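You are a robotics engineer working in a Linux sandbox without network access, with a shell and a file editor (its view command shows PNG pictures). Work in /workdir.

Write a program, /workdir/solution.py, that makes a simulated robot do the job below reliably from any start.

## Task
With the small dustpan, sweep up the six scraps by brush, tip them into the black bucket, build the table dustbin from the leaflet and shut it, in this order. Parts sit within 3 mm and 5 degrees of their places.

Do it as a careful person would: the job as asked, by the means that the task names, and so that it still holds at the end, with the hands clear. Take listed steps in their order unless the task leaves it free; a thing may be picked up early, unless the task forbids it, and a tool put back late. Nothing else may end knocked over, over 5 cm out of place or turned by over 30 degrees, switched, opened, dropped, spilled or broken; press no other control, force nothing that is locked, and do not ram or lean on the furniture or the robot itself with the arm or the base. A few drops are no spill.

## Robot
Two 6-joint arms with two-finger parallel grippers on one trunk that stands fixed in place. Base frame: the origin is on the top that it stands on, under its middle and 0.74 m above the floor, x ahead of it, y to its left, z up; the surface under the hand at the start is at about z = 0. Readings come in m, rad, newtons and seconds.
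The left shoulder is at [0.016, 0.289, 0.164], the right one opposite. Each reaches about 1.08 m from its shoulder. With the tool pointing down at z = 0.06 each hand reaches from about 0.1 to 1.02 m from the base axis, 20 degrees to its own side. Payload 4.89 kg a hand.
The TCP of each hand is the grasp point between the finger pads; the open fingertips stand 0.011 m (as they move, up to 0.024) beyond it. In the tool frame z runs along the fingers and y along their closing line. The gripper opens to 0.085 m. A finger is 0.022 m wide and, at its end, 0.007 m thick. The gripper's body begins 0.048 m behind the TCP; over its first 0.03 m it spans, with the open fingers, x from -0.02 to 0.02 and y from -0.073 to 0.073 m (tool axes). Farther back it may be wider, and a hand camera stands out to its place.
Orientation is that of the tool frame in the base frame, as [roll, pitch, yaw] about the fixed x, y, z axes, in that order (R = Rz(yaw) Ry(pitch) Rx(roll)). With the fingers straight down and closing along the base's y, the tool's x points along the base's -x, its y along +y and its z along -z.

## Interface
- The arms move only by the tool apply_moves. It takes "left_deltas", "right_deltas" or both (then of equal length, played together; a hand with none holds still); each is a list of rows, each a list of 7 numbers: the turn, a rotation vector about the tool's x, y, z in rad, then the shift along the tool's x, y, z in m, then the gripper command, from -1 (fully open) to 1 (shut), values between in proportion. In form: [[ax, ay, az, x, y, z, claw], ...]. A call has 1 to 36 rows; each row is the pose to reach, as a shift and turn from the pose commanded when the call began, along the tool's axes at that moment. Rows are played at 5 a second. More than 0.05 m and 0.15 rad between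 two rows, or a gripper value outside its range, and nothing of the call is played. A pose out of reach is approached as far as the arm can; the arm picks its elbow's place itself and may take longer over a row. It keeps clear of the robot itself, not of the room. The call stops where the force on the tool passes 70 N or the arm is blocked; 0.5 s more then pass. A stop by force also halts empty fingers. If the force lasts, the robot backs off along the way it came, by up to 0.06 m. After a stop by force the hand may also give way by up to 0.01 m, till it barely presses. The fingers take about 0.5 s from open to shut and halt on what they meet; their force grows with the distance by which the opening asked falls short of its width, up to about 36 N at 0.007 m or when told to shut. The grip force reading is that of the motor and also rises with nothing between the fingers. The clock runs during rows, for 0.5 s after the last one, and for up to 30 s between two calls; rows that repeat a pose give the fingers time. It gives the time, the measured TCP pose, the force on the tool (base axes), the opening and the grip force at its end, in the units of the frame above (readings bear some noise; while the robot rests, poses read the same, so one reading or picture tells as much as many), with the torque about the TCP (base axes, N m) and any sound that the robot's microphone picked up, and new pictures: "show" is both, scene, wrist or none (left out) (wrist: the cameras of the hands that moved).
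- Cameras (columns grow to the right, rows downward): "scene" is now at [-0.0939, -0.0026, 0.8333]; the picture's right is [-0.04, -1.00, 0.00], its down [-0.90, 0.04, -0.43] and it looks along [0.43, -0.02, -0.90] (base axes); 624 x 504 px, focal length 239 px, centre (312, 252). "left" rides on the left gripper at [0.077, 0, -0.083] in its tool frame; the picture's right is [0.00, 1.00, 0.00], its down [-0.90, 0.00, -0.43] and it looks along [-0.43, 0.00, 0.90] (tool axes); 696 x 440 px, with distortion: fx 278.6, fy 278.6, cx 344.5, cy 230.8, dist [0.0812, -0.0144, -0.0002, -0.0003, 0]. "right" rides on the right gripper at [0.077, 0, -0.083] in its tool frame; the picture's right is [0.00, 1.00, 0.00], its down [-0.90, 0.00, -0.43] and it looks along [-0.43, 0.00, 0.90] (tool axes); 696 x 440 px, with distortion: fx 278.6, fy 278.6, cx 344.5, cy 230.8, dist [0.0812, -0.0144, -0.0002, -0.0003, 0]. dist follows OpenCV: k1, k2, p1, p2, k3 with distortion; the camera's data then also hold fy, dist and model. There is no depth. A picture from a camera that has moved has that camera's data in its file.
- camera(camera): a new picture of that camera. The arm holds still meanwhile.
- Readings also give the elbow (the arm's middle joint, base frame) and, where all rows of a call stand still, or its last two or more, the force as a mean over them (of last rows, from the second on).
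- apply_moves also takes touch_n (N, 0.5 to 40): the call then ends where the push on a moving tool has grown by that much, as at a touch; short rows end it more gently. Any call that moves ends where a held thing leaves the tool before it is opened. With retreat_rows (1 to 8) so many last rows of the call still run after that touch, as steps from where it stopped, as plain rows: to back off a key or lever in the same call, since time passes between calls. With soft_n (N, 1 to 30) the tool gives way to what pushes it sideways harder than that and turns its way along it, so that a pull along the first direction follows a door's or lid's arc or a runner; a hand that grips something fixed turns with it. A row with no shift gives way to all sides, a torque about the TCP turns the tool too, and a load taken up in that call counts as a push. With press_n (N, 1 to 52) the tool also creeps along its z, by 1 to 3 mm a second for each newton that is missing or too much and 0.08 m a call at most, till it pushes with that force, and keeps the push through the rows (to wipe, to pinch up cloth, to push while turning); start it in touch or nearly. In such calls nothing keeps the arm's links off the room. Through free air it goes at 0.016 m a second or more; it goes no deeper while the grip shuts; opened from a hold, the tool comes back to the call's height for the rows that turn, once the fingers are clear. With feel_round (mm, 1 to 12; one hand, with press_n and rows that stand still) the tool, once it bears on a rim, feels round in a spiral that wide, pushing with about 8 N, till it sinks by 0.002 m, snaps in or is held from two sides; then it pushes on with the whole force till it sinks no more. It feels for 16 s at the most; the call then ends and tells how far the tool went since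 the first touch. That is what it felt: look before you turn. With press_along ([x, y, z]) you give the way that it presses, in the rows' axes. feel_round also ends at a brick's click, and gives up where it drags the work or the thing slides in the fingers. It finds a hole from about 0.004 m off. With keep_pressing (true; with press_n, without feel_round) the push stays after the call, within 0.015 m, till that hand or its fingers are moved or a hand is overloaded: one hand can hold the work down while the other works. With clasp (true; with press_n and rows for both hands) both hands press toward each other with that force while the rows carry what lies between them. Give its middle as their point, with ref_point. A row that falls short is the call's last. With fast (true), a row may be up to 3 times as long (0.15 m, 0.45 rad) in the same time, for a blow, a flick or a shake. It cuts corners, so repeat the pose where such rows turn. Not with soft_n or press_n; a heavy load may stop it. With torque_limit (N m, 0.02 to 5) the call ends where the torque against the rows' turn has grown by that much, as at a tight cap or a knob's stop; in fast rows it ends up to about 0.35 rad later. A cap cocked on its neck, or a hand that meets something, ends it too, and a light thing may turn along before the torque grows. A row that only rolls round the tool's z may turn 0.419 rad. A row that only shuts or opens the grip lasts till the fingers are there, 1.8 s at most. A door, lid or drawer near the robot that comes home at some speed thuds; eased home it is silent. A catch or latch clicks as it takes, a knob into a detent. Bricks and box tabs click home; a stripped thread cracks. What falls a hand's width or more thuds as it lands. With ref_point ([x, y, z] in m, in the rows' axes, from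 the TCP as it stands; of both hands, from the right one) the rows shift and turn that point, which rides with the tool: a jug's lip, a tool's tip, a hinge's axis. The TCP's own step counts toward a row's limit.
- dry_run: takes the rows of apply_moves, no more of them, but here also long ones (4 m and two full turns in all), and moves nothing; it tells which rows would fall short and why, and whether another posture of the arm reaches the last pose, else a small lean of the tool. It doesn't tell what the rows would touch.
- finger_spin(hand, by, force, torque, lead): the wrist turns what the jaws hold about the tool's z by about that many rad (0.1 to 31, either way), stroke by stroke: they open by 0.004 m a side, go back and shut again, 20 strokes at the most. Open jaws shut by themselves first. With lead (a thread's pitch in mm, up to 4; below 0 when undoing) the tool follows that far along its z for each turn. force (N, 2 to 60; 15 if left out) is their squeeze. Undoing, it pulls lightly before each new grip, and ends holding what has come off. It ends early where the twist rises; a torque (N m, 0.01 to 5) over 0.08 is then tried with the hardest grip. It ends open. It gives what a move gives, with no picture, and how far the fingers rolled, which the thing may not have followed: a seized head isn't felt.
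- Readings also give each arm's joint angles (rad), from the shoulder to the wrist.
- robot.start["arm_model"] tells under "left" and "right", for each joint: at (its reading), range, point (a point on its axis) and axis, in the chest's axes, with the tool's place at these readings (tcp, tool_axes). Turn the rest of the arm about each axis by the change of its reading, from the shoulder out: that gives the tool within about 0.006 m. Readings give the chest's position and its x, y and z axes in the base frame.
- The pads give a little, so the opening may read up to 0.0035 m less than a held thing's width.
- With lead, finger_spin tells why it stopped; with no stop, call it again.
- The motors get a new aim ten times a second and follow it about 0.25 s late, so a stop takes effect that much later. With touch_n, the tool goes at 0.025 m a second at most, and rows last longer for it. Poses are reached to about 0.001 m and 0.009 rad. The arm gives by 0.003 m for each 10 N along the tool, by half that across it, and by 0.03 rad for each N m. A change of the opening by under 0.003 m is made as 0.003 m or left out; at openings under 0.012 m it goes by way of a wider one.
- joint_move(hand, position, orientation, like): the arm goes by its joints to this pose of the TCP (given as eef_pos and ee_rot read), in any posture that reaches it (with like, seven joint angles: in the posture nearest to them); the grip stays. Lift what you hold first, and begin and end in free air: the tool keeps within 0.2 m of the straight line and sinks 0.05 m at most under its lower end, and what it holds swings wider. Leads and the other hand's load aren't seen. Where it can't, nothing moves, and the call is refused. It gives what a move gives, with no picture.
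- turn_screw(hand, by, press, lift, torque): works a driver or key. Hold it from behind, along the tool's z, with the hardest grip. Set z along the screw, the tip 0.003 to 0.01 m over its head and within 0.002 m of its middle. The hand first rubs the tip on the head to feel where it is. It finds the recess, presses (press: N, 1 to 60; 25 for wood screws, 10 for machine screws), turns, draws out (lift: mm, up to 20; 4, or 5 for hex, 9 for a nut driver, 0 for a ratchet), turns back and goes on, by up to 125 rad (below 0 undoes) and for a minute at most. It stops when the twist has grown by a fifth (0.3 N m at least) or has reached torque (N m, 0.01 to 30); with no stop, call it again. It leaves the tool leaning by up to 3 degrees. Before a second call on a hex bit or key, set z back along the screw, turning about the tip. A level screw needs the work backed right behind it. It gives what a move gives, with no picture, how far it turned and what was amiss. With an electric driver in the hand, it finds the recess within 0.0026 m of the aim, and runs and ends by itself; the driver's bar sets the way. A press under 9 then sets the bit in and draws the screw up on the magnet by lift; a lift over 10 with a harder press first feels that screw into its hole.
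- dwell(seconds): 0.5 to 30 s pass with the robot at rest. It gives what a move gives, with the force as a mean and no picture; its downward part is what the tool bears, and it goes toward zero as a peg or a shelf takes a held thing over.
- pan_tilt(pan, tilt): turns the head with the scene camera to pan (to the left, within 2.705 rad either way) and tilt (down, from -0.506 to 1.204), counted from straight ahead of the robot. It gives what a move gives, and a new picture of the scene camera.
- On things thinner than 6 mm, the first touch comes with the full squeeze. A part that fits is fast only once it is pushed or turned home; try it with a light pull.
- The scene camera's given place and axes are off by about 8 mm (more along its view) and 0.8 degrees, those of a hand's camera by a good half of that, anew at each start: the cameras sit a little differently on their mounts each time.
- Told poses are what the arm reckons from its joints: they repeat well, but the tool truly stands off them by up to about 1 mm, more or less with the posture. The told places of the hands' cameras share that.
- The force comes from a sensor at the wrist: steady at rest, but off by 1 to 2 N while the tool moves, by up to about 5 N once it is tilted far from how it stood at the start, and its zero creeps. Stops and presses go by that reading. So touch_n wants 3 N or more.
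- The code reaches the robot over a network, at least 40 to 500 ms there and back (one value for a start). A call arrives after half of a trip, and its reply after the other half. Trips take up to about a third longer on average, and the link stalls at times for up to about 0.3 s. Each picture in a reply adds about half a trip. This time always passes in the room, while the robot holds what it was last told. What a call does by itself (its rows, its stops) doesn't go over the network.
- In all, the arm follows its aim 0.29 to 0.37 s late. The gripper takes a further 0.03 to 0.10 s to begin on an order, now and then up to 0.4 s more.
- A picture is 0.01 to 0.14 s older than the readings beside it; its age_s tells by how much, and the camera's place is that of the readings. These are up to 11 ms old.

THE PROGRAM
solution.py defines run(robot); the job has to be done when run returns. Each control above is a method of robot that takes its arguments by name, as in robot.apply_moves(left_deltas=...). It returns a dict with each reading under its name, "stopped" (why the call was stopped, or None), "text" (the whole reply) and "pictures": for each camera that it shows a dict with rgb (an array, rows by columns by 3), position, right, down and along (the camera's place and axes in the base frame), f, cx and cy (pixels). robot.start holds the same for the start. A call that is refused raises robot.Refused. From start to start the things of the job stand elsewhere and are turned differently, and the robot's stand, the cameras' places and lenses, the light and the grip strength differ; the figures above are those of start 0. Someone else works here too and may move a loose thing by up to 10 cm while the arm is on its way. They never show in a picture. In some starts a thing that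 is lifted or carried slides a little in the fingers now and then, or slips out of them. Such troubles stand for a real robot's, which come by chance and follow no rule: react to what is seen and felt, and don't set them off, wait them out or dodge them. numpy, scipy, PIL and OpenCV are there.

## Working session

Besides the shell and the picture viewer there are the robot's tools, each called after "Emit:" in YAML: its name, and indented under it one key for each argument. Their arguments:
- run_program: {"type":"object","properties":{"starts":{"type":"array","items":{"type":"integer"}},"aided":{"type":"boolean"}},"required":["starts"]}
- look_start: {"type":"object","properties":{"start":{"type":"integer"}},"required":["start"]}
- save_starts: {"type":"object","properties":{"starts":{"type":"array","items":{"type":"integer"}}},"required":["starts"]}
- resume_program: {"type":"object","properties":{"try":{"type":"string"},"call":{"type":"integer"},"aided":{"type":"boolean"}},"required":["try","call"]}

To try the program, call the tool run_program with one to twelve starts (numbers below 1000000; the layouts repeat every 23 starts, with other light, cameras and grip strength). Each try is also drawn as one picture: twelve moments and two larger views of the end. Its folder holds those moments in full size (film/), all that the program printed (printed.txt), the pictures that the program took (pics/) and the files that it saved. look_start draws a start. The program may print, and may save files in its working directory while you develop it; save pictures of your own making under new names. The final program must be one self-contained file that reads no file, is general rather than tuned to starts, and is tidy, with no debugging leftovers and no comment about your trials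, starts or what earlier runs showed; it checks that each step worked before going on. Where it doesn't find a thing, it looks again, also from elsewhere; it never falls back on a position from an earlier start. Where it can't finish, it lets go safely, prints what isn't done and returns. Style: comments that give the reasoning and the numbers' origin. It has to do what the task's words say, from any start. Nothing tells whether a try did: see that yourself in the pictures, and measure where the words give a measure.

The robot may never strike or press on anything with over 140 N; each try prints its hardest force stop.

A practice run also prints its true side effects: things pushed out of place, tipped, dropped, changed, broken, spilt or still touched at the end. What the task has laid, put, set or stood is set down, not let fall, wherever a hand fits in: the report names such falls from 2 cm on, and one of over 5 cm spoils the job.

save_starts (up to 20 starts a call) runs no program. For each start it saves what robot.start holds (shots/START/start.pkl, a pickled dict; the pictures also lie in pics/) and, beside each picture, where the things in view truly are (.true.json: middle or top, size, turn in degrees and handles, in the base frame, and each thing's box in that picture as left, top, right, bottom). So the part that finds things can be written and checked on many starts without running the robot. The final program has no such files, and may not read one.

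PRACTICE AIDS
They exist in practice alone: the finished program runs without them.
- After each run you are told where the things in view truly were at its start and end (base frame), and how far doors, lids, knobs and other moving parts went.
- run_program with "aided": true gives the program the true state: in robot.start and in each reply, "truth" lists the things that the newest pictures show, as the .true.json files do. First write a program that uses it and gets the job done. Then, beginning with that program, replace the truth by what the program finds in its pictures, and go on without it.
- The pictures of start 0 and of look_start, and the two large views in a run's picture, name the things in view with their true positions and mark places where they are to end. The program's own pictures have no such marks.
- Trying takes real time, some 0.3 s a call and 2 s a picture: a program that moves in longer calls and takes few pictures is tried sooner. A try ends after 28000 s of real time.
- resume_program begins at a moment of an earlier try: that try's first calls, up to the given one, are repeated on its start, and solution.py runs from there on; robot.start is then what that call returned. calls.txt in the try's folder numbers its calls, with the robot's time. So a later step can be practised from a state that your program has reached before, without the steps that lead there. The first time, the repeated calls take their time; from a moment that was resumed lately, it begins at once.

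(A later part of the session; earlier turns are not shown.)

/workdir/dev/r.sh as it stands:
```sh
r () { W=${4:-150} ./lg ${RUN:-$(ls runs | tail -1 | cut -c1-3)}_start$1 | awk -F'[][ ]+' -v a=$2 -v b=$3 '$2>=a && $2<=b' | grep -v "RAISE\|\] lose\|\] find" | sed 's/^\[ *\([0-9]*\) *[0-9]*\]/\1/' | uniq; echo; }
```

```bash
cd /workdir; cat src/64_handler.py
```

```text
# ---------------------------------------------------------------------------------------
# Taking things up and putting them down.
# ---------------------------------------------------------------------------------------

# The poses that a thing is to go through, whether it is let go at the last one, and a cost.
Track = collections.namedtuple("Track", "poses lets_go cost")
Way = collections.namedtuple("Way", "cost hand grasp track")
BACK = 0.07          # from how far a hand comes along its fingers, and looks first
LETTING_GO = 0.007   # by how much the fingers open to let go
HOVER = 0.025        # how far over its seat's rim a thing waits while the hand looks
DETOUR = 2.0         # the cost of setting a thing down on the way, to take it anew
# A held thing as it was last made sure of: its pose in the tool frame, its traced edges, and which way was down.
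Seen = collections.namedtuple("Seen", "hold trace down")
# Doubts about a held thing, with y along the closing line and z pointing down: as it is gripped
# and still stands, and while it stays so in the fingers.
GRIPPED, STILL = (0.001, 0.0005, 0.0002, 0.003, 0.003, 0.015), (0.0003, 0.0005, 0.0003, 0.02, 0.02, 0.005)
# A thing that slides goes some 4 mm downward; a large one droops as well. With z pointing down:
# how far to suppose it gone, and the doubt about that.
SLID, DROOPED = (0.003, (0.0005, 0.0005, 0.002, 0.04, 0.03, 0.02)), (0.0015, (0.001, 0.0007, 0.003, 0.05, 0.06, 0.02))
# After a miss a thing is tried a little aside and turned: first along the tool's x, where a picture errs most.
ASIDE = np.array([(0, 0, 0), (1, 0, 0), (-1, 0, 0), (0, 1, 0), (0, -1, 0),
                  (1, 1, 1), (-1, -1, -1), (1, -1, -1), (-1, 1, 1)]) * (1.3 * MM, 1.3 * MM, 0.7 * DEG)


def lowering(goal, entry=0.0, cost=0.0):
    """The track straight down to a goal, for a thing that meets its seat this far above it."""
    return Track([shift(z=height) @ goal for height in (entry + HOVER, entry / 2 + 0.008, 0)], True, cost)


class Handler(Watcher):
    """Chooses hand and grasp for each purpose. Where none will do, it first clears away what
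    is in the way, or sets the thing down elsewhere to take it anew."""

    def __init__(self, robot):
        super().__init__(robot)
        self.reserved = {}      # places that must stay free, as lists of twins of things
        self.grasp = {hand: None for hand in HANDS}
        self.seen = {hand: None for hand in HANDS}
        self.origin = {hand: None for hand in HANDS}      # where a hand's load was taken from
        self.goal = {hand: None for hand in HANDS}        # and where it is to go
        self.toppled = set()    # things that have been found on their sides
        self.homes = {}         # where the tools stood before the robot took them

    def costs(self, thing, hand, grasps, track, coming=False):
        """What it costs to hold a thing by each of these grasps along a track; infinite where
        the robot has no room. A hand that is coming is opened wider than one that lets go."""
        if not grasps:
            return np.zeros(0)
        poses, widths, openings = (np.array(column) for column in list(zip(*grasps))[:3])
        trials = [(pose, 0, widths) for pose in track.poses]
        if track.lets_go:
            trials = [(track.poses[-1], back, openings if coming else widths + LETTING_GO)
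                      for back in (0, 0.012, 0.035, BACK)] + trials
        least, alive, things = np.full(len(grasps), 0.005), np.arange(len(grasps)), self.others(thing)
        angles, reserves = zip(*(joints(hand, pose @ poses @ shift(z=-back)) for pose, back, _ in trials))
        # The last joint must not have to go round the other way between two poses.
        alive = alive[(np.min(reserves, 0) > 0) & (np.abs(np.diff(angles, axis=0)).max((0, 2), initial=0) < 4)]
        for pose, back, gaps in trials:
            if len(alive):
                tools = pose @ poses[alive] @ shift(z=-back)
                # The low shoulder must also keep off the thing itself.
                centres, radii = arm_balls(hand, tools, joints(hand, tools)[0])
                own = distance_to([thing.twin(pose)], centres[:, LOWER_ARM], 0.09) - radii[LOWER_ARM] - 0.015
                slack = np.minimum(self.slack(hand, tools, gaps[alive], things, WORK).min(1), own.min(1))
                least[alive] = np.minimum(least[alive], slack)
                alive = alive[slack > 0]
        tools = track.poses[-1] @ poses[alive]
        costs = np.full(len(grasps), np.inf)
        costs[alive] = (track.cost + 0.8 * lean_of(tools) ** 2 + 80 * (0.005 - least[alive])
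                        + norm(tools[:, :3, 3] - SHOULDER * MIRROR[hand]) ** 2)
        return costs

    def holds(self, thing, tracks, coming=False):
        """For each empty hand, the grasps that suit one of the tracks."""
        found = {}
        for hand in HANDS:
            grasps = [] if self.load[hand] else grasps_of(thing.name)
            costs = np.min([self.costs(thing, hand, grasps, track, coming) for track in tracks], 0)
            found[hand] = [grasps[i] for i in np.flatnonzero(np.isfinite(costs))]
        return found

    def ways(self, thing, tracks, whim=0.0):
        """The ways to take a thing from where it is along one of the tracks, the best first.
        With a whim, chance has a say, so that a way that failed is not tried over and over."""
        ways = []
        for hand, grasps in self.holds(thing, [lowering(thing.pose)], coming=True).items():
            taking = self.costs(thing, hand, grasps, lowering(thing.pose), coming=True) + [grasp.cost for grasp in grasps]
            for track in tracks if grasps else ():
                costs = taking + self.costs(thing, hand, grasps, track) + whim * RANDOM.random(len(grasps))
                ways += [Way(costs[i], hand, grasps[i], track) for i in np.argsort(costs)[:3] if np.isfinite(costs[i])]
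        return sorted(ways, key=lambda way: way.cost)

    def has_room(self, thing, hand, grasp, track):
        """Whether the other arm can keep out of the way while a hand takes a thing along a track."""
        load = apply(inverse(thing.pose @ grasp.pose), thing.points())
        busy = thinned(figure(hand, np.array(track.poses) @ grasp.pose, grasp.opening, load))
        return not self.in_the_way(OTHER[hand], busy) or bool(self.parkings(OTHER[hand], busy))

    def best_way(self, thing, tracks, whim=0.0):
        """The best way for which there is room, and a route from the thing to the track; or None."""
        here, tried = lowering(thing.pose), []
        for way in self.ways(thing, tracks, whim):
            _, hand, grasp, track = way
            tried.append(hand)
            if tried.count(hand) <= 6 and self.has_room(thing, hand, grasp, track) and self.has_room(thing, hand, grasp, here) and self.route(
                    hand, here.poses[0] @ grasp.pose, track.poses[0] @ grasp.pose, grasp.width, self.others(thing),
                    apply(inverse(thing.pose @ grasp.pose), thing.points())):
                return way
        return None

    def effort(self, thing, tracks):
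        """The cost of taking a thing along one of the tracks, if need be after a detour."""
        if way := self.best_way(thing, tracks):
            return way.cost
        for hand, track in itertools.product(HANDS, tracks):
            costs = self.costs(thing, hand, grasps_of(thing.name), track)
            if np.isfinite(costs.min()) and self.has_room(thing, hand, grasps_of(thing.name)[costs.argmin()], track):
                return 1 + DETOUR + costs.min()
        return np.inf

    @contextlib.contextmanager
    def supposing(self, moved=(), gone=()):
        """For planning: some things stand at other poses for the time being, and some are gone."""
        things, poses = self.things, [(thing, thing.pose.copy()) for thing, _ in moved]
        self.things = self.others(*gone)
        try:
            for thing, pose in moved:
                thing.put(pose)
            yield
        finally:
            self.things = things
            for thing, pose in poses:
                thing.put(pose)

    def blockers(self, thing, test):
        """The fewest loose things that have to go for a test to succeed; none, if that would not help."""
        found = sorted((other for other in self.others(thing) if other.loose), key=lambda other: -other.shape.radius)
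        for other in [None] + found:
            fewer = [blocker for blocker in found if blocker is not other]
            with self.supposing(gone=fewer):
                if test():
                    found = fewer
                elif other is None:
                    return []
        return found

    def free_places(self, thing, rests=None, near=None, count=8):
        """Poses, the best first, in which a thing would stand well clear of the others and of the
        places kept free: so many for each of its rests and eight headings."""
        cell, near = 0.01, thing.middle() if near is None else near
        spots = np.moveaxis(np.mgrid[-0.1:0.8:cell, -0.75:0.75:cell, 0:1][..., 0], 0, -1)
        room = np.minimum(inland(self.table.pose, spots) - 0.025, from_feet(spots) - 0.06)
        for other in self.in_sight(thing) + [twin for twins in self.reserved.values() for twin in twins]:
            # A hand needs more room beside a tall thing.
            room = np.minimum(room, other.room(spots) - 0.2 * min(other.shape.high[2], 0.15))
        # Close to an arm's base, only the other arm can reach a thing; a tall one also stops the low shoulder from swinging by.
        remote = norm(spots - near) + 3 * np.maximum(0.2 - from_feet(spots), 0)
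        remote += 4 * np.maximum(0.24 - from_feet(spots), 0) * (thing.shape.high[2] > 0.1)
        places, reach = [], math.ceil(thing.shape.radius / cell) + 1
        for rest, eighth in itertools.product(rests or [self.attitude(thing)], range(-3, 5)):
            turned = turn(z=yaw_of(thing.pose @ inverse(rest)) + eighth * math.pi / 4) @ rest
            outline = np.rint(apply(turned, thing.shape.skin)[:, 1::-1] / cell).astype("i4") + reach
            covered = cv2.fillConvexPoly(np.zeros((2 * reach + 1,) * 2, "u1"), cv2.convexHull(outline), 1)
            spare = ndimage.minimum_filter(room, footprint=covered, mode="constant")
            cost = np.where(spare > 0.008, remote + 8 * np.maximum(0.05 - spare, 0) + 0.01 * abs(eighth), np.inf)
            for _ in range(count):
                best = np.unravel_index(cost.argmin(), cost.shape)
                if np.isfinite(cost[best]):
                    places.append((cost[best], shift(*spots[best]) @ turned))
                    cost[norm(spots - spots[best]) < 0.07] = np.inf
        return [pose for _, pose in sorted(places, key=lambda place: place[0])]

    def attitude(self, thing):
        """The thing's attitude of rest that is nearest to how it lies or hangs."""
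        return max(KINDS[thing.name].stands, key=lambda rest: rest[2, :3] @ thing.pose[2, :3])

    def stage(self, thing, tracks, starts, ends, hops=3):
        """Where to set a thing down with one of the first grasps, to take it along the tracks with one
        of the second. Failing that, places from which it can be brought to such a place."""
        found, onward = [], []
        for pose in self.free_places(thing, KINDS[thing.name].stands, near=np.array([0.33, 0.3 * thing.middle()[1], 0]), count=5):
            track = lowering(pose)
            taking = min(self.costs(thing, hand, ends[hand], track, True).min(initial=np.inf) for hand in HANDS)
            if np.isfinite(taking):
                onward.append(track._replace(cost=taking))
                putting = min(self.costs(thing, hand, starts[hand], track).min(initial=np.inf) for hand in HANDS)
                if np.isfinite(putting):
                    found.append(track._replace(cost=putting + taking + norm(pose[:2, 3] - thing.pose[:2, 3])))
            if len(found) >= 16:
                break

        def leads_on(stage):
            with self.supposing([(thing, stage.poses[-1])]):
                return self.best_way(thing, tracks)

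        found.sort(key=lambda stage: stage.cost)
        if stages := list(itertools.islice((stage for stage in found if self.best_way(thing, [stage]) and leads_on(stage)), 4)):
            return stages
        # The three best places in each attitude stand for all of them.
        attitudes = collections.defaultdict(list)
        for stage in sorted(onward, key=lambda stage: stage.cost) if hops > 1 else ():
            attitudes[tuple(stage.poses[-1][2, :3].round(1))].append(stage)
        onward = [stage for stages in attitudes.values() for stage in itertools.islice(filter(leads_on, stages[:8]), 3)]
        return onward and self.stage(thing, onward, starts, self.holds(thing, onward), hops - 1)

    def make_sure_of(self, thing, depth):
        """Sees to it that a large thing stands, and that it is known which way up a small one lies."""
        self.stand_up(thing, depth)
        if thing.name in (*TENONS, "pod") and thing not in self.inspected:
            self.inspect(thing)

    def take(self, thing, tracks, whim=0.0, depth=0):
        """Picks a thing up in a way that suits one of the tracks, and returns that way."""
        def graspable():
            return any(self.holds(thing, [lowering(thing.pose)], coming=True).values())

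        for _ in range(8):
            self.make_sure_of(thing, depth)
            if way := self.best_way(thing, tracks, whim):
                with contextlib.suppress(NoWay):
                    self.pick_up(thing, way)
                    return way
                whim += 0.5
                continue
            if depth > 2:
                break
            here = [lowering(thing.pose)]
            starts, ends = self.holds(thing, here, coming=True), self.holds(thing, tracks)
            if any(starts.values()) and any(ends.values()) and (stages := self.stage(thing, tracks, starts, ends)):
                self.bring(thing, stages, depth=3)
                continue
            if not self.clear_round(thing, lambda: self.best_way(thing, tracks), tracks[:1], depth):
                if any(starts.values()) and thing not in self.dropped:
                    break
                if any(starts.values()) or not self.clear_round(thing, graspable, [], depth):
                    self.drag(thing, lambda: self.best_way(thing, tracks) or not any(starts.values()) and graspable(), depth)
        raise NoWay(f"no hand can take the {thing.name} as it is needed")

    def clear_round(self, thing, test, tracks, depth):
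        """Puts aside what has to go for a test to succeed, but not beside the thing or the ends
        of the tracks. Returns whether there was anything."""
        blockers = self.blockers(thing, test)
        self.reserved[thing] = [thing.twin()] + [thing.twin(track.poses[-1]) for track in tracks]
        try:
            for blocker in blockers:
                self.put_aside(blocker, depth + 1)
< truncated lines 247-337 >
...ols) // 3]:
                yield hand, tool, steps, on_top

    def drag(self, thing, test, depth):
        """Drags a thing for which no grasp has room, or else clears away what keeps the fingertips from it."""
        for hand, tool, steps, on_top in self.drags(thing, test):
            with contextlib.suppress(NoWay):
                self.grip(hand, 0)
                self.travel(hand, shift(z=0.005) @ tool @ shift(z=-0.04), then=steps @ tool)
                self.lose(thing)
                if on_top:
                    self.glide(hand, shift(z=0.005) @ tool, 0.2)
                    self.feel(hand, shift(z=-0.008) @ tool, force=3)
                    self.send({hand: inverse(tool) @ steps @ tool}, press_n=4, press_along=(-tool[2, :3]).tolist())
                elif not self.feel(hand, tool):
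                    self.feel(hand, steps[-1] @ tool, force=6)
                self.glide(hand, shift(z=0.005) @ self.pose(hand) @ shift(z=-0.04))
                return thing.move(steps[-1])
        if depth > 1 or not self.clear_round(thing, lambda: next(self.drags(thing), None), [], depth):
            self.lose(thing)      # it may lie otherwise than was thought
            raise NoWay(f"no hand can get at the {thing.name}")

    def close_on(self, thing, way, then=()):
        """Looks at the thing from just before it, and then grips it. The other arm makes way for the poses that come then."""
        hand, grasp = way.hand, way.grasp
        tool = thing.pose @ grasp.pose
        self.travel(hand, tool @ shift(z=-BACK), then=[tool, *then], later=swing(hand, tool, way.track.poses[0] @ grasp.pose))
        self.grip(hand, grasp.opening)
        for _ in range(3):
            before = thing.pose.copy()
            if not self.follow_up(thing, [self.look(hand)], ON_TABLE):
                self.lose(thing)
                raise Trouble(f"the {thing.name} is not where it was")
            tool = thing.pose @ grasp.pose
            if self.slack(hand, line(tool @ shift(z=-BACK), tool, 0.01), grasp.opening, self.others(thing), WORK).min() < -0.003:
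                raise Trouble(f"the {thing.name} lies too near another thing for this grasp")
            if apart(before @ grasp.pose, tool)[0] < 0.003 and apart(before, thing.pose)[1] < 0.05:
                break
            self.glide(hand, tool @ shift(z=-BACK))
        self.glide(hand, tool @ shift(z=-0.04))
        touched = self.feel(hand, tool)
        if touched and apart(self.pose(hand), tool)[0] > 0.002:
            self.give_up_grip(hand, thing, grasp, "the fingers met something on their way to")
        # The pads give, so that the opening reads up to 3.5 mm less than the width.
        if not max(grasp.width - 0.0045, grasp.width / 3) < self.grip(hand, 0) < grasp.width + 0.003:
            self.give_up_grip(hand, thing, grasp, "the fingers did not close as they should on")
        # Closing centres the thing between the pads; across that it stays where it was.
        offset = (inverse(self.pose(hand)) @ tool)[:3, 3] * (1, 0, 1)
        if thing.name in ("pan", "brush") and thing not in self.homes:
            self.homes[thing] = thing.pose.copy()
            self.reserved[thing.name] = [thing.twin()]
        self.load[hand], self.hold[hand] = thing, shift(*offset) @ inverse(grasp.pose)
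        self.grasp[hand], self.origin[hand], self.goal[hand] = grasp, thing.pose.copy(), way.track.poses[-1]
        self.dropped.pop(thing, None)
        self.note_load(hand, self.look(hand))

    def pick_up(self, thing, way):
        self.close_on(thing, way)
        self.glide(way.hand, shift(z=0.025) @ self.pose(way.hand), 0.15)
        self.check_load(way.hand, self.look(way.hand))

    def give_up_grip(self, hand, thing, grasp, reason):
        self.grip(hand, grasp.opening)
        self.glide(hand, self.pose(hand) @ shift(z=-BACK), 0.2)
        self.lose(thing)
        self.dropped[thing] = []      # it may lie quite otherwise than was thought
        raise Trouble(f"{reason} the {thing.name}")

    def gripping(self, hand):
        return self.gap(hand) > max(self.grasp[hand].width - 0.0045, self.grasp[hand].width / 3)

    def pads(self, hand, down):
        """The frame between the pads, about which a held thing turns, with its z toward this direction of the tool frame."""
        return self.pose(hand) @ shift(z=tip_reach(self.gap(hand)) - 0.006) @ turn(y=math.atan2(down[0], down[2]))

    def note_load(self, hand, view):
        """Sees how a thing sits that is gripped but still stands, so that its height is known. One
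        picture tells the distance of a small thing only to some 2 mm, but a change much more finely."""
        thing, tool = self.load[hand], self.pose(hand)
        thing.put(tool @ self.hold[hand])
        if self.follow_up(thing, [view], GRIPPED, self.pads(hand, -tool[2, :3])):
            self.hold[hand] = inverse(tool) @ thing.pose
        self.seen[hand] = Seen(self.hold[hand], traced(thing, view, self.in_sight()), -tool[2, :3])

    def check_load(self, hand, view):
        """Compares a held thing with how it was seen before. That it has slid is believed only
        if that suits the picture clearly better."""
        thing, tool, seen = self.load[hand], self.pose(hand), self.seen[hand]
        if not self.gripping(hand):
            raise Trouble(f"the {thing.name} has slipped out of the fingers")
        if len(seen.trace[0]) < 15:      # too little of it shows
            return
        down = -tool[2, :3]
        frame = self.pads(hand, down + seen.down)
        drop, doubt = DROOPED if thing.shape.radius > 0.05 else SLID
        fits = []
        for drop, doubt in ((0, STILL), (drop, np.add(doubt, (0.0005 * norm(down - seen.down), 0, 0, 0, 0, 0)))):
            thing.put(shift(*drop * frame[:3, 2]) @ tool @ seen.hold)
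            fits.append((fit(thing, [view], (), doubt, frame, trace=seen.trace)[0], inverse(tool) @ thing.pose))
        slid = fits[1][0] > fits[0][0] + 0.13
        share, hold = fits[int(slid)]
        if share >= THERE:
            self.hold[hand] = hold
        thing.put(tool @ self.hold[hand])
        if share < THERE:
            raise Trouble(f"the {thing.name} is not seen in the fingers as it was gripped")
        if slid:
            self.seen[hand] = Seen(hold, seen.trace, down)

    def sight(self, view, base):
        """The pose of the bin as a picture has it. Each fit starts anew from the pose that several
        pictures gave; that the bin has been shoved is believed only if that suits the picture clearly better."""
        fits = []
        for doubt in (ON_BIN, ON_TABLE):
            with self.supposing([(base, base.pose)]):
                fits.append((*fit(base, [view], self.in_sight(), doubt), base.pose.copy()))
        (share, count, pose), (other_share, other_count, shoved) = fits
        if other_share * min(other_count, count) > (share + 0.12) * count:
            share, pose = other_share, shoved
            base.put(shoved)
        if share < 0.75 * THERE:      # from above, many of its edges are black on black
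            self.lose(base)
            raise Trouble("the bin is not where it was")
        return pose

    def aim(self, hand, poses, base):
        """Holds the thing at the first of its poses, which count from the base if there is one, by
        pictures that show both. Returns where those poses lie."""
        thing = self.load[hand]
        for _ in range(3):
            view = self.look(hand)
            self.check_load(hand, view)
            site = self.sight(view, base) if base else np.eye(4)
            distance, angle = apart(thing.pose, site @ poses[0])
            if distance < 0.004 and angle < 0.04:
                break
            self.glide(hand, site @ poses[0] @ inverse(self.hold[hand]))
        return site @ poses

    def put(self, hand, track, base=None, guide=None):
        """Lowers the held thing along a track and lets go once it rests. With a base, the track is
        one on it, and the guide is a loose part of the base over which the thing has to go first."""
        thing, poses = self.load[hand], (inverse(base.pose) if base else np.eye(4)) @ np.array(track.poses)
        self.travel(hand, track.poses[0] @ inverse(self.hold[hand]), then=[track.poses[-1] @ inverse(self.hold[hand])])
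        # A roll has its least play along the fingers' closing line, and a clip has twice the play of the others.
        for x, y, yaw in ASIDE[:, [1, 0, 2]] if thing.name == "roll" else ASIDE * (1.6 if thing.name in TENONS else 1):
            top, *_, goal = self.aim(hand, poses, base)
            rim = shift(z=-HOVER) @ top
            if guide:
                off = inverse(base.pose) @ guide.pose
                over = rim @ inverse(poses[0]) @ flat(*off[:2, 3], wrap(yaw_of(off), math.pi)) @ poses[0]
                way = [shift(z=0.006) @ over, shift(z=-0.004) @ over, shift(z=-0.006) @ rim]
            else:
                way = [shift(z=0.006) @ rim]
            beside = shift(*apply(turn(z=yaw_of(self.pose(hand) @ DOWN)), (x, y, 0))) @ flat(*goal[:2, 3], yaw) @ shift(*-goal[:2, 3])
            tools = beside @ np.array(way + [shift(z=-0.004) @ goal, shift(z=-0.01) @ goal]) @ inverse(self.hold[hand])
            self.glide(hand, tools[0], 0.2)
            if base:      # a second, short move takes out what the first one missed
                self.glide(hand, tools[0], 0.2)
            touched = any(self.feel(hand, tool, 0.002) for tool in tools[1:])
            # On the table, a thing that has slid or turned in the fingers may touch down early.
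            seated = goal[2, 3] + (min(0.004, (rim - goal)[2, 3] - 0.002) if base else 0.012)
            if seated < thing.pose[2, 3] < rim[2, 3] - 0.002:      # it has glanced off the rim
                touched = any(self.feel(hand, tool, 0.002) for tool in tools[-2:])
            if touched and thing.pose[2, 3] < seated:
                self.let_go(hand, goal)
                return
            self.glide(hand, shift(z=top[2, 3] - thing.pose[2, 3]) @ self.pose(hand), 0.2)
        raise Trouble(f"the {thing.name} does not go down into its place")

    def let_go(self, hand, goal):
        thing, self.load[hand] = self.load[hand], None
        # Fingers that bear on something would drag it as they open.
        self.play(hand, [shift(z=0.0005) @ self.pose(hand)])
        self.grip(hand, self.grasp[hand].width + LETTING_GO)
        self.follow(hand, np.array([self.pose(hand) @ shift(z=-back) for back in (0.015, BACK)]), 0.25)
        thing.put(goal)

    def carry(self, thing, tracks, whim, depth):
        """Takes a thing to a place on the table, and sees that it stands there."""
        way = self.take(thing, tracks, whim, depth)
        self.put(way.hand, way.track)
        if not self.follow_up(thing, [self.look(way.hand)], ON_TABLE):
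            self.lose(thing)
            raise Trouble(f"the {thing.name} did not stay where it was put")

    def bring(self, thing, tracks, depth=0):
        self.persist(lambda whim: self.carry(thing, tracks, whim, depth))

    def put_aside(self, thing, depth=0):
        def once(whim):
            self.make_sure_of(thing, depth)
            places = [pose for pose in self.free_places(thing, count=6) if apart(pose, thing.pose)[0] > 0.05]
            if not places:
                raise NoWay(f"there is no free place for the {thing.name}")
            self.carry(thing, [lowering(pose, cost=i / 40) for i, pose in enumerate(places[:32])], whim, depth)
        self.persist(once)

    def persist(self, step, tries=5):
        """Repeats a step until it works, emptying the hands in between."""
        dead_ends = 0
        for attempt in range(tries):
            try:
                return step(0.25 * attempt)
            except Trouble as trouble:
                print(f"Trouble: {trouble}.")
                self.empty_hands()
                dead_ends += isinstance(trouble, NoWay)
                if attempt == tries - 1 or dead_ends == 3:
                    raise

    def empty_hands(self):
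        """Sets down what the hands hold; what they have lost is to be looked for."""
        for hand in HANDS:
            thing = self.load[hand]
            if thing and self.gripping(hand):
                self.set_down(hand)
            elif thing:
                self.load[hand] = None
                settle(thing, self.in_sight(thing))
                self.dropped[thing] = [thing.pose.copy(), self.goal[hand]]
            if thing:
                self.lose(thing)

    def set_down(self, hand):
        """Lowers the held thing onto the table, if it can be where it was taken from."""
        thing, grasp = self.load[hand], self.grasp[hand]._replace(pose=inverse(self.hold[hand]))
        origin = self.origin[hand]
        on_table = apply(origin, thing.shape.skin)[:, 2].min() < 0.003
        tracks = map(lowering, [origin] * int(on_table) + self.free_places(thing, count=20))
        for (above, _, pose), *_ in itertools.islice(
                (track for track in tracks if np.isfinite(self.costs(thing, hand, [grasp], track)[0])), 12):
            with contextlib.suppress(NoWay):
                self.travel(hand, above @ grasp.pose, then=[pose @ grasp.pose])
                self.feel(hand, shift(z=-0.01) @ pose @ grasp.pose, 0.002)
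                return self.let_go(hand, pose)
        raise Stuck(f"there is no place to set the {thing.name} down")

    def put_back(self, tool):
        """Returns a tool to where it stood, if need be by way of another grasp."""
        tracks = [lowering(self.homes[tool] @ turn(z=yaw), cost=abs(yaw)) for yaw in (0, -0.2, 0.2)]
        for hand in HANDS:
            if self.load[hand] is tool:
                if np.isfinite(self.costs(tool, hand, [self.grasp[hand]], tracks[0])[0]):
                    self.put(hand, tracks[0])
                    if not self.follow_up(tool, [self.look(hand)], ON_TABLE):
                        self.lose(tool)
                self.empty_hands()
        if tool in self.missing or not self.at_home(tool):
            self.bring(tool, tracks)

    def stow(self, tool):
        """A tool that cannot go back to its place just now can still do so at the end."""
        try:
            self.put_back(tool)
        except Trouble as trouble:
            print(f"Trouble: {trouble}.")
            self.empty_hands()

    def at_home(self, tool):
        """The task allows 5 cm and 30 degrees; half of that counts here."""
        return same_place(tool.name, tool.pose, self.homes[tool], 0.025, 15 * DEG)

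    def tidy_up(self):
        for tool in self.homes:
            if not self.at_home(tool):
                self.put_back(tool)

    def stand_clear(self):
        """Ends with empty hands, well away from the work."""
        with contextlib.suppress(Trouble, Stuck):
            self.empty_hands()
        for hand in HANDS:
            with contextlib.suppress(Trouble):
                self.travel(hand, WAITING[hand])
```

```bash
cd /workdir; grep -c HEARD runs/065_start*/log.txt; grep HEARD runs/065_start5[0-3]/log.txt | cut -c1-140 | head -30; . dev/r.sh; RUN=065 r 57 2290 2900 170 | cut -c1-170 | head -120
```

```text
runs/065_start48/log.txt:7
runs/065_start49/log.txt:7
runs/065_start50/log.txt:7
runs/065_start51/log.txt:7
runs/065_start52/log.txt:7
runs/065_start53/log.txt:8
runs/065_start54/log.txt:8
runs/065_start55/log.txt:8
runs/065_start56/log.txt:7
runs/065_start57/log.txt:1
runs/065_start58/log.txt:8
runs/065_start59/log.txt:7
runs/065_start50/log.txt:[1384  2807]  HEARD thud
runs/065_start50/log.txt:[1689  3359]  HEARD snap
runs/065_start50/log.txt:[1881  3772]  HEARD snap
runs/065_start50/log.txt:[1981  3992]  HEARD snap
runs/065_start50/log.txt:[2032  4085]  HEARD snap
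runs/065_start50/log.txt:[2152  4351]  HEARD snap
runs/065_start50/log.txt:[2172  4390]  HEARD click
runs/065_start51/log.txt:[ 333   687]  HEARD thud, thud, thud
runs/065_start51/log.txt:[ 587  1127]  HEARD snap
runs/065_start51/log.txt:[ 726  1384]  HEARD snap
runs/065_start51/log.txt:[ 798  1520]  HEARD snap
runs/065_start51/log.txt:[ 878  1674]  HEARD snap
runs/065_start51/log.txt:[1002  1984]  HEARD snap
runs/065_start51/log.txt:[1024  2029]  HEARD click
runs/065_start52/log.txt:[ 341   630]  HEARD thud
runs/065_start52/log.txt:[ 650  1127]  HEARD snap
runs/065_start52/log.txt:[ 779  1347]  HEARD snap
runs/065_start52/log.txt:[ 855  1491]  HEARD snap
runs/065_start52/log.txt:[ 917  1606]  HEARD snap
runs/065_start52/log.txt:[1038  1846]  HEARD snap
runs/065_start52/log.txt:[1059  1883]  HEARD click
runs/065_start53/log.txt:[ 453   928]  HEARD thud, thud, thud
runs/065_start53/log.txt:[ 730  1440]  HEARD snap
runs/065_start53/log.txt:[ 747  1467]   HEARD thud
runs/065_start53/log.txt:[ 891  1740]  HEARD snap
runs/065_start53/log.txt:[ 963  1889]  HEARD snap
runs/065_start53/log.txt:[1037  2038]  HEARD snap
runs/065_start53/log.txt:[1163  2323]  HEARD snap
runs/065_start53/log.txt:[1184  2364]  HEARD click
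2290 locate roll 0.28 (499.0 148.8 -0.0 y-2 t0.0) 
2290 fallen roll pic 373 0.42 (280.0 -169.0 138.1 y68 t73.8) 6s
2290 bring roll
2290 close_on roll <right w25 c1.97 at[ 0. 5. 31.] lean15>
2295 fu roll pic374 NOT 0.23/180 d[ 0. 0. -0.] 0.0deg (280.0 -169.0 138.1 y68 t73.8) 
2295 PRINT Trouble: the roll is not where it was.
2318 locate roll 0.29 (495.6 76.7 -0.0 y-2 t0.0) 
2318 fallen roll pic 378 0.39 (381.3 -80.4 139.8 y-11 t102.0) 7s
2318 scan
2352 locate roll 0.29 (496.1 151.6 0.0 y1 t0.0) 
2352 fallen roll pic 386 0.36 (496.3 132.8 6.2 y8 t17.8) 7s
2370 locate roll 0.21 (503.1 157.1 0.0 y-1 t0.0) 
2370 fallen roll pic 390 0.34 (328.0 125.8 27.1 y-145 t55.0) 6s
2370 close_on roll <right w25 c3.20 at[ 0. 14. 26.] lean45>
2376 fu roll pic391 0.37/178 d[8.3 1.6 0. ] 3.6deg (388.8 -79.1 139.8 y-7 t102.0) 
2378 fu roll pic392 0.46/169 d[ 5.3 -5.2 0. ] 0.6deg (394.3 -84.3 139.8 y-8 t102.0) 
2380 fu roll pic393 0.54/169 d[ 1.5 -3.9 0. ] 2.2deg (395.3 -88.4 139.8 y-6 t102.0) 
2386 PRINT Trouble: the fingers did not close as they should on the roll.
2410 locate roll 0.26 (502.8 151.9 0.0 y-4 t0.0) 
2410 fallen roll pic 397 0.28 (507.2 153.1 4.9 y175 t34.5) 7s
2410 scan
2444 locate roll 0.24 (497.2 128.7 -0.0 y-4 t0.0) 
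2444 fallen roll pic 405 0.33 (229.8 94.0 37.5 y73 t124.4) 5s
2463 locate roll 0.36 (488.9 95.1 0.0 y-4 t0.0) 
2463 fallen roll pic 409 0.43 (492.2 102.8 0.9 y-178 t4.4) 6s
2463 close_on roll <right w60 c1.32 at[ 0. 0. 33.] lean0>
2468 fu roll pic410 0.63/110 d[ 9.7 -3. 0. ] 1.7deg (498.5 92.1 -0.0 y-2 t0.0) 
2470 fu roll pic411 0.62/111 d[ 0.5 -4.1 0. ] 1.1deg (499.0 88.0 -0.0 y-3 t0.0) 
2472 fu roll pic412 0.60/111 d[-0.2 1.6 0. ] 0.3deg (498.8 89.6 -0.0 y-3 t0.0) 
2477 PRINT Trouble: the fingers did not close as they should on the roll.
2497 locate roll 0.25 (502.9 153.4 0.0 y-2 t0.0) 
2497 fallen roll pic 416 0.28 (503.3 146.1 1.6 y179 t4.3) 8s
2497 scan
2530 locate roll 0.24 (503.6 144.5 0.0 y-4 t0.0) 
2530 fallen roll pic 424 0.41 (508.5 75.5 1.3 y177 t23.9) 6s
2549 locate roll 0.15 (491.7 180.7 0.0 y115 t0.0) 
2549 fallen roll pic 428 0.2 (500.4 133.9 28.9 y172 t73.5) 8s
2549 scan
2585 locate roll 0.33 (495.5 80.8 -0.0 y-2 t0.0) 
2585 fallen roll pic 436 0.45 (498.2 92.9 0.5 y-2 t3.9) 7s
2605 locate roll 0.3 (503.3 139.8 0.0 y-2 t0.0) 
2605 fallen roll pic 440 0.37 (501.6 150.9 0.8 y177 t2.2) 6s
2605 close_on roll <left w60 c1.23 at[ 0. 0. 33.] lean0>
2613 fu roll pic441 0.40/144 d[-1.5 2.5 0. ] 0.8deg (501.8 142.4 -0.0 y-3 t0.0) 
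2618 PRINT Trouble: the fingers did not close as they should on the roll.
2635 locate roll 0.26 (502.7 155.1 -0.0 y-4 t0.0) 
2635 fallen roll pic 445 0.28 (500.2 145.3 1.0 y-3 t6.4) 7s
2635 scan
2667 locate roll 0.27 (501.8 153.6 0.0 y-3 t0.0) 
2667 fallen roll pic 453 0.32 (496.0 157.3 4.8 y-176 t6.3) 6s
2683 locate roll 0.02 (272.6 -37.9 0.0 y11 t0.0) 
2683 fallen roll pic 457 0.19 (244.6 2.9 11.2 y101 t14.9) 4s
2683 scan
2716 locate roll 0.34 (493.7 151.6 0.0 y-1 t0.0) 
2716 fallen roll pic 465 0.4 (489.1 135.4 10.8 y2 t48.5) 6s
2736 locate roll 0.25 (455.7 179.0 0.0 y-89 t0.0) 
2736 fallen roll pic 469 0.26 (502.7 148.5 34.6 y146 t87.2) 6s
2736 PRINT Trouble: the roll is nowhere to be seen.
2755 locate roll 0.02 (263.7 -22.4 0.0 y15 t0.0) 
2755 fallen roll pic 473 0.33 (321.1 -99.3 12.3 y-118 t31.3) 5s
2755 scan
2789 locate roll 0.23 (501.9 156.0 0.0 y177 t0.0) 
2789 fallen roll pic 481 0.34 (491.0 158.5 9.5 y180 t4.0) 6s
2809 locate roll 0.22 (504.2 85.1 -0.0 y178 t0.0) 
2809 fallen roll pic 485 0.35 (535.9 81.5 33.3 y-85 t66.9) 7s
2809 scan
2843 locate roll 0.26 (498.8 155.2 -0.0 y177 t0.0) 
2843 fallen roll pic 493 0.44 (491.1 128.8 27.2 y8 t42.4) 7s
2859 locate roll 0.19 (503.5 181.3 0.0 y-55 t0.0) 
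2859 fallen roll pic 497 0.39 (488.5 140.3 9.8 y175 t68.0) 6s
2859 put_aside bucket 1
2859 close_on bucket <right w3 c0.33 at[ -0. -48. 120.] lean3>
2864 fu bucket pic498 0.59/150 d[-0.1 0.4 0. ] 0.3deg (349.8 -137.0 0.0 y17 t0.0) 
2868 fu bucket pic499 0.62/115 d[ 0.3 0.1 -0.2] 0.1deg (350.2 -137.6 -0.4 y17 t0.4) 
2870 hold bucket pic500 0.79/111 0.79/111 d[-0.2 -0.5 0.3] r[0.4 0. 0.1] (351.1 -138.0 23.7 y17 t1.0) 
2870 put right to(470.0 -440.0 0.0 y-28 t0.0)
2875 hold bucket pic501 0.72/111 0.72/111 d[-0.1 -0.2 0.2] r[ 0.4 -0.1 0.1] (471.3 -440.0 24.5 y-28 t0.4) 
2877 feel right True left [-0.5 -0.2 -3.8] F [2. 0. 2.]
2881 fu bucket pic502 0.64/151 d[ 0.1 -0.4 0. ] 0.1deg (470.1 -440.4 0.0 y-28 t0.0) 
2881 close_on roll <left w60 c2.39 at[20. 0. 18.] lean45>
2885 fu roll pic503 0.52/106 d[-1.6 -1.8 0. ] 0.3deg (486.9 138.4 9.8 y176 t68.0) 
2890 PRINT Trouble: the fingers did not close as they should on the roll.
```

```bash
cd /workdir; . dev/r.sh; RUN=065 r 57 0 700 170 | grep -v "fu pan\|hold brush\|feel right\|feel left" | cut -c1-170 | head -150
```

```text
0 ==== 0 find the things (real 0s)
0 survey
60 locate shell 0.67 (258.6 184.7 0.0 y-90 t0.0) 
60 locate bucket 0.79 (230.3 439.2 0.0 y-75 t0.0) 
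60 locate hoop 0.73 (433.7 121.3 -0.0 y90 t0.0) 
60 locate plinth 0.57 (217.0 10.8 0.0 y-18 t0.0) 
60 locate collar 0.51 (477.4 416.4 0.0 y31 t0.0) 
60 locate pan 0.52 (160.2 -467.4 0.0 y-66 t0.0) 
60 locate brush 0.54 (434.6 -292.0 0.0 y-10 t0.0) 
60 locate roll 0.56 (395.9 8.5 0.0 y62 t0.0) 
60 locate roll 0.53 (371.4 -106.8 0.0 y-86 t0.0) 
60 locate pod 0.68 (355.0 227.7 -0.0 y-1 t0.0) 
60 locate comb 0.64 (477.7 -209.0 -0.0 y-85 t0.0) 
60 locate hook 0.55 (552.1 -246.0 -0.0 y128 t0.0) 
60 locate label 0.56 (92.0 -133.7 9.6 y-6 t90.0) 
72 scraps pic 15 [(247, -238), (239, -166), (299, -194), (369, -214), (315, -252), (341, -150)]
72 ==== 1 sweep the scraps into the bucket (real 327s)
72 set_up 0.0
72 put_aside roll
72 close_on roll <right w60 c0.38 at[ 0. 0. 30.] lean0>
77 fu roll pic16 0.55/150 d[1.2 1. 0. ] 1.8deg (372.6 -105.9 0.0 y-88 t0.0) 
81 fu roll pic17 0.67/143 d[0.4 0.7 0.1] 0.5deg (372.5 -105.1 0.1 y-87 t0.1) 
83 hold roll pic18 0.73/138 0.72/138 d[ 0.2 -0.3 0.1] r[ 0.1 0.2 -0. ] (373.0 -105.1 25.5 y-87 t0.2) 
83 put right to(410.0 -390.0 0.0 y-86 t0.0)
88 STOPPED stopped in row 9 (right hand): the held thing left the tool; the commanded pose is now the measured one
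88 PRINT Trouble: the right hand stopped in row 9 (right hand): the held thing left the tool; the commanded pose is now the measured one.
105 locate roll 0.52 (403.9 -387.7 0.0 y-88 t0.0) 
105 fallen roll pic 22 0.55 (404.3 -389.0 0.7 y-87 t6.0) 7s
105 close_on roll <right w60 c0.36 at[ 0. 0. 30.] lean0>
110 fu roll pic23 0.54/149 d[-0. 0.3 0. ] 3.0deg (403.8 -387.4 0.0 y-85 t0.0) 
112 fu roll pic24 0.55/150 d[-0.2 -0.4 0. ] 1.5deg (403.7 -387.8 -0.0 y-86 t0.0) 
116 fu roll pic25 0.65/143 d[0.3 1.6 0.1] 0.1deg (403.3 -386.1 0.1 y-86 t0.3) 
118 hold roll pic26 0.70/140 0.70/140 d[-0.1 -0.2 0. ] r[-0. -0.1 0. ] (403.1 -386.3 25.2 y-86 t0.3) 
118 put right to(480.0 -410.0 0.0 y-133 t0.0)
122 hold roll pic27 0.71/140 0.70/140 d[-0.2 -0.5 -0.1] r[-0. -0.1 0. ] (480.4 -410.5 24.9 y-133 t0.3) 
128 fu roll pic28 0.55/150 d[-1.1 -0.2 0. ] 2.0deg (478.8 -410.2 -0.0 y-135 t0.0) 
128 bring pan
128 close_on pan <left w18 c1.22 at[ 0. 120. 44.] lean0>
142 hold pan pic31 0.83/202 0.83/202 d[-0.1 -0.5 0.3] r[ 0.5 -0.5 -0.2] (160.6 -468.0 20.9 y-66 t1.3) 
142 put left to(168.6 -216.9 0.0 y105 t0.0)
155 hold pan pic32 0.21/202 0.76/202 SLID d[-2.4 0.5 9.3] r[ 1.2 -10.9 -0.6] (163.7 -220.0 7.2 y105 t10.1) 
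157 hold pan pic33 0.75/202 0.76/202 d[ 0.1 0.2 -0.4] r[-0.1 0.3 0. ] (166.3 -218.4 23.0 y105 t0.6) 
163 brush_in 0.0
163 close_on brush <right w34 c0.33 at[-3. 0. 55.] lean15>
171 fu brush pic35 0.60/125 d[1. 0.3 0. ] 0.0deg (435.6 -291.7 0.0 y-10 t0.0) 
175 fu brush pic36 0.51/108 d[ 0.3 0.9 -0. ] 0.2deg (436.1 -290.6 -0.0 y-10 t0.2) 
224 locate pan 0.65 (173.5 -216.5 21.2 y104 t10.4) 
224 scraps pic 44 [(-61, -95), (-43, -58), (-49, -181)]
240 stroke True
258 scraps pic 48 [(-62, -92), (-44, -55), (-49, -178)]
265 PRINT Trouble: the brush has slid down in the fingers.
272 brush_in 0.25
290 locate brush 0.55 (439.9 -294.6 0.0 y-9 t0.0) 
290 close_on brush <right w34 c0.33 at[-3. 0. 55.] lean15>
295 fu brush pic54 0.61/125 d[0.2 0.3 0. ] 1.0deg (440.1 -294.3 0.0 y-10 t0.0) 
299 fu brush pic55 0.46/109 d[ 0.5 -0.2 0. ] 0.2deg (440.7 -294.5 0.0 y-10 t0.2) 
315 scraps pic 59 [(-62, -91), (-45, -52), (-50, -178)]
330 stroke True
347 scraps pic 63 [(-61, -90), (-45, -53), (-50, -178)]
362 stroke True
379 scraps pic 67 [(-62, -90), (-44, -54), (-49, -177)]
394 stroke True
411 scraps pic 71 [(-62, -90), (-44, -54), (-51, -177)]
426 stroke True
443 scraps pic 75 [(-62, -90), (-44, -54), (-50, -179)]
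458 stroke True
475 scraps pic 79 [(-60, -90), (-44, -53), (-49, -179)]
490 stroke True
507 scraps pic 83 [(-60, -90), (-45, -55), (-49, -179)]
522 stroke True
540 scraps pic 87 [(-61, -91), (-44, -55), (-50, -179)]
555 stroke True
599 locate pan 0.64 (153.4 -218.1 17.7 y107 t8.6) 
599 scraps pic 95 [(-68, -111), (-51, -77), (-61, -200)]
607 PRINT Trouble: the brush has slid down in the fingers.
614 brush_in 0.5
632 locate brush 0.52 (440.9 -292.6 0.0 y-12 t0.0) 
632 close_on brush <right w34 c0.50 at[-4. 0. 59.] lean15>
637 fu brush pic101 0.77/74 d[ 0.3 -0.4 0. ] 0.9deg (441.2 -293.0 0.0 y-13 t0.0) 
641 fu brush pic102 0.51/84 d[ 0. 0.2 -0.2] 0.4deg (441.6 -293.0 -0.1 y-13 t0.5) 
664 scraps pic 106 [(-69, -111), (-50, -76), (-61, -199)]
678 stroke True
699 scraps pic 110 [(-69, -112), (-49, -76), (-61, -199)]
```

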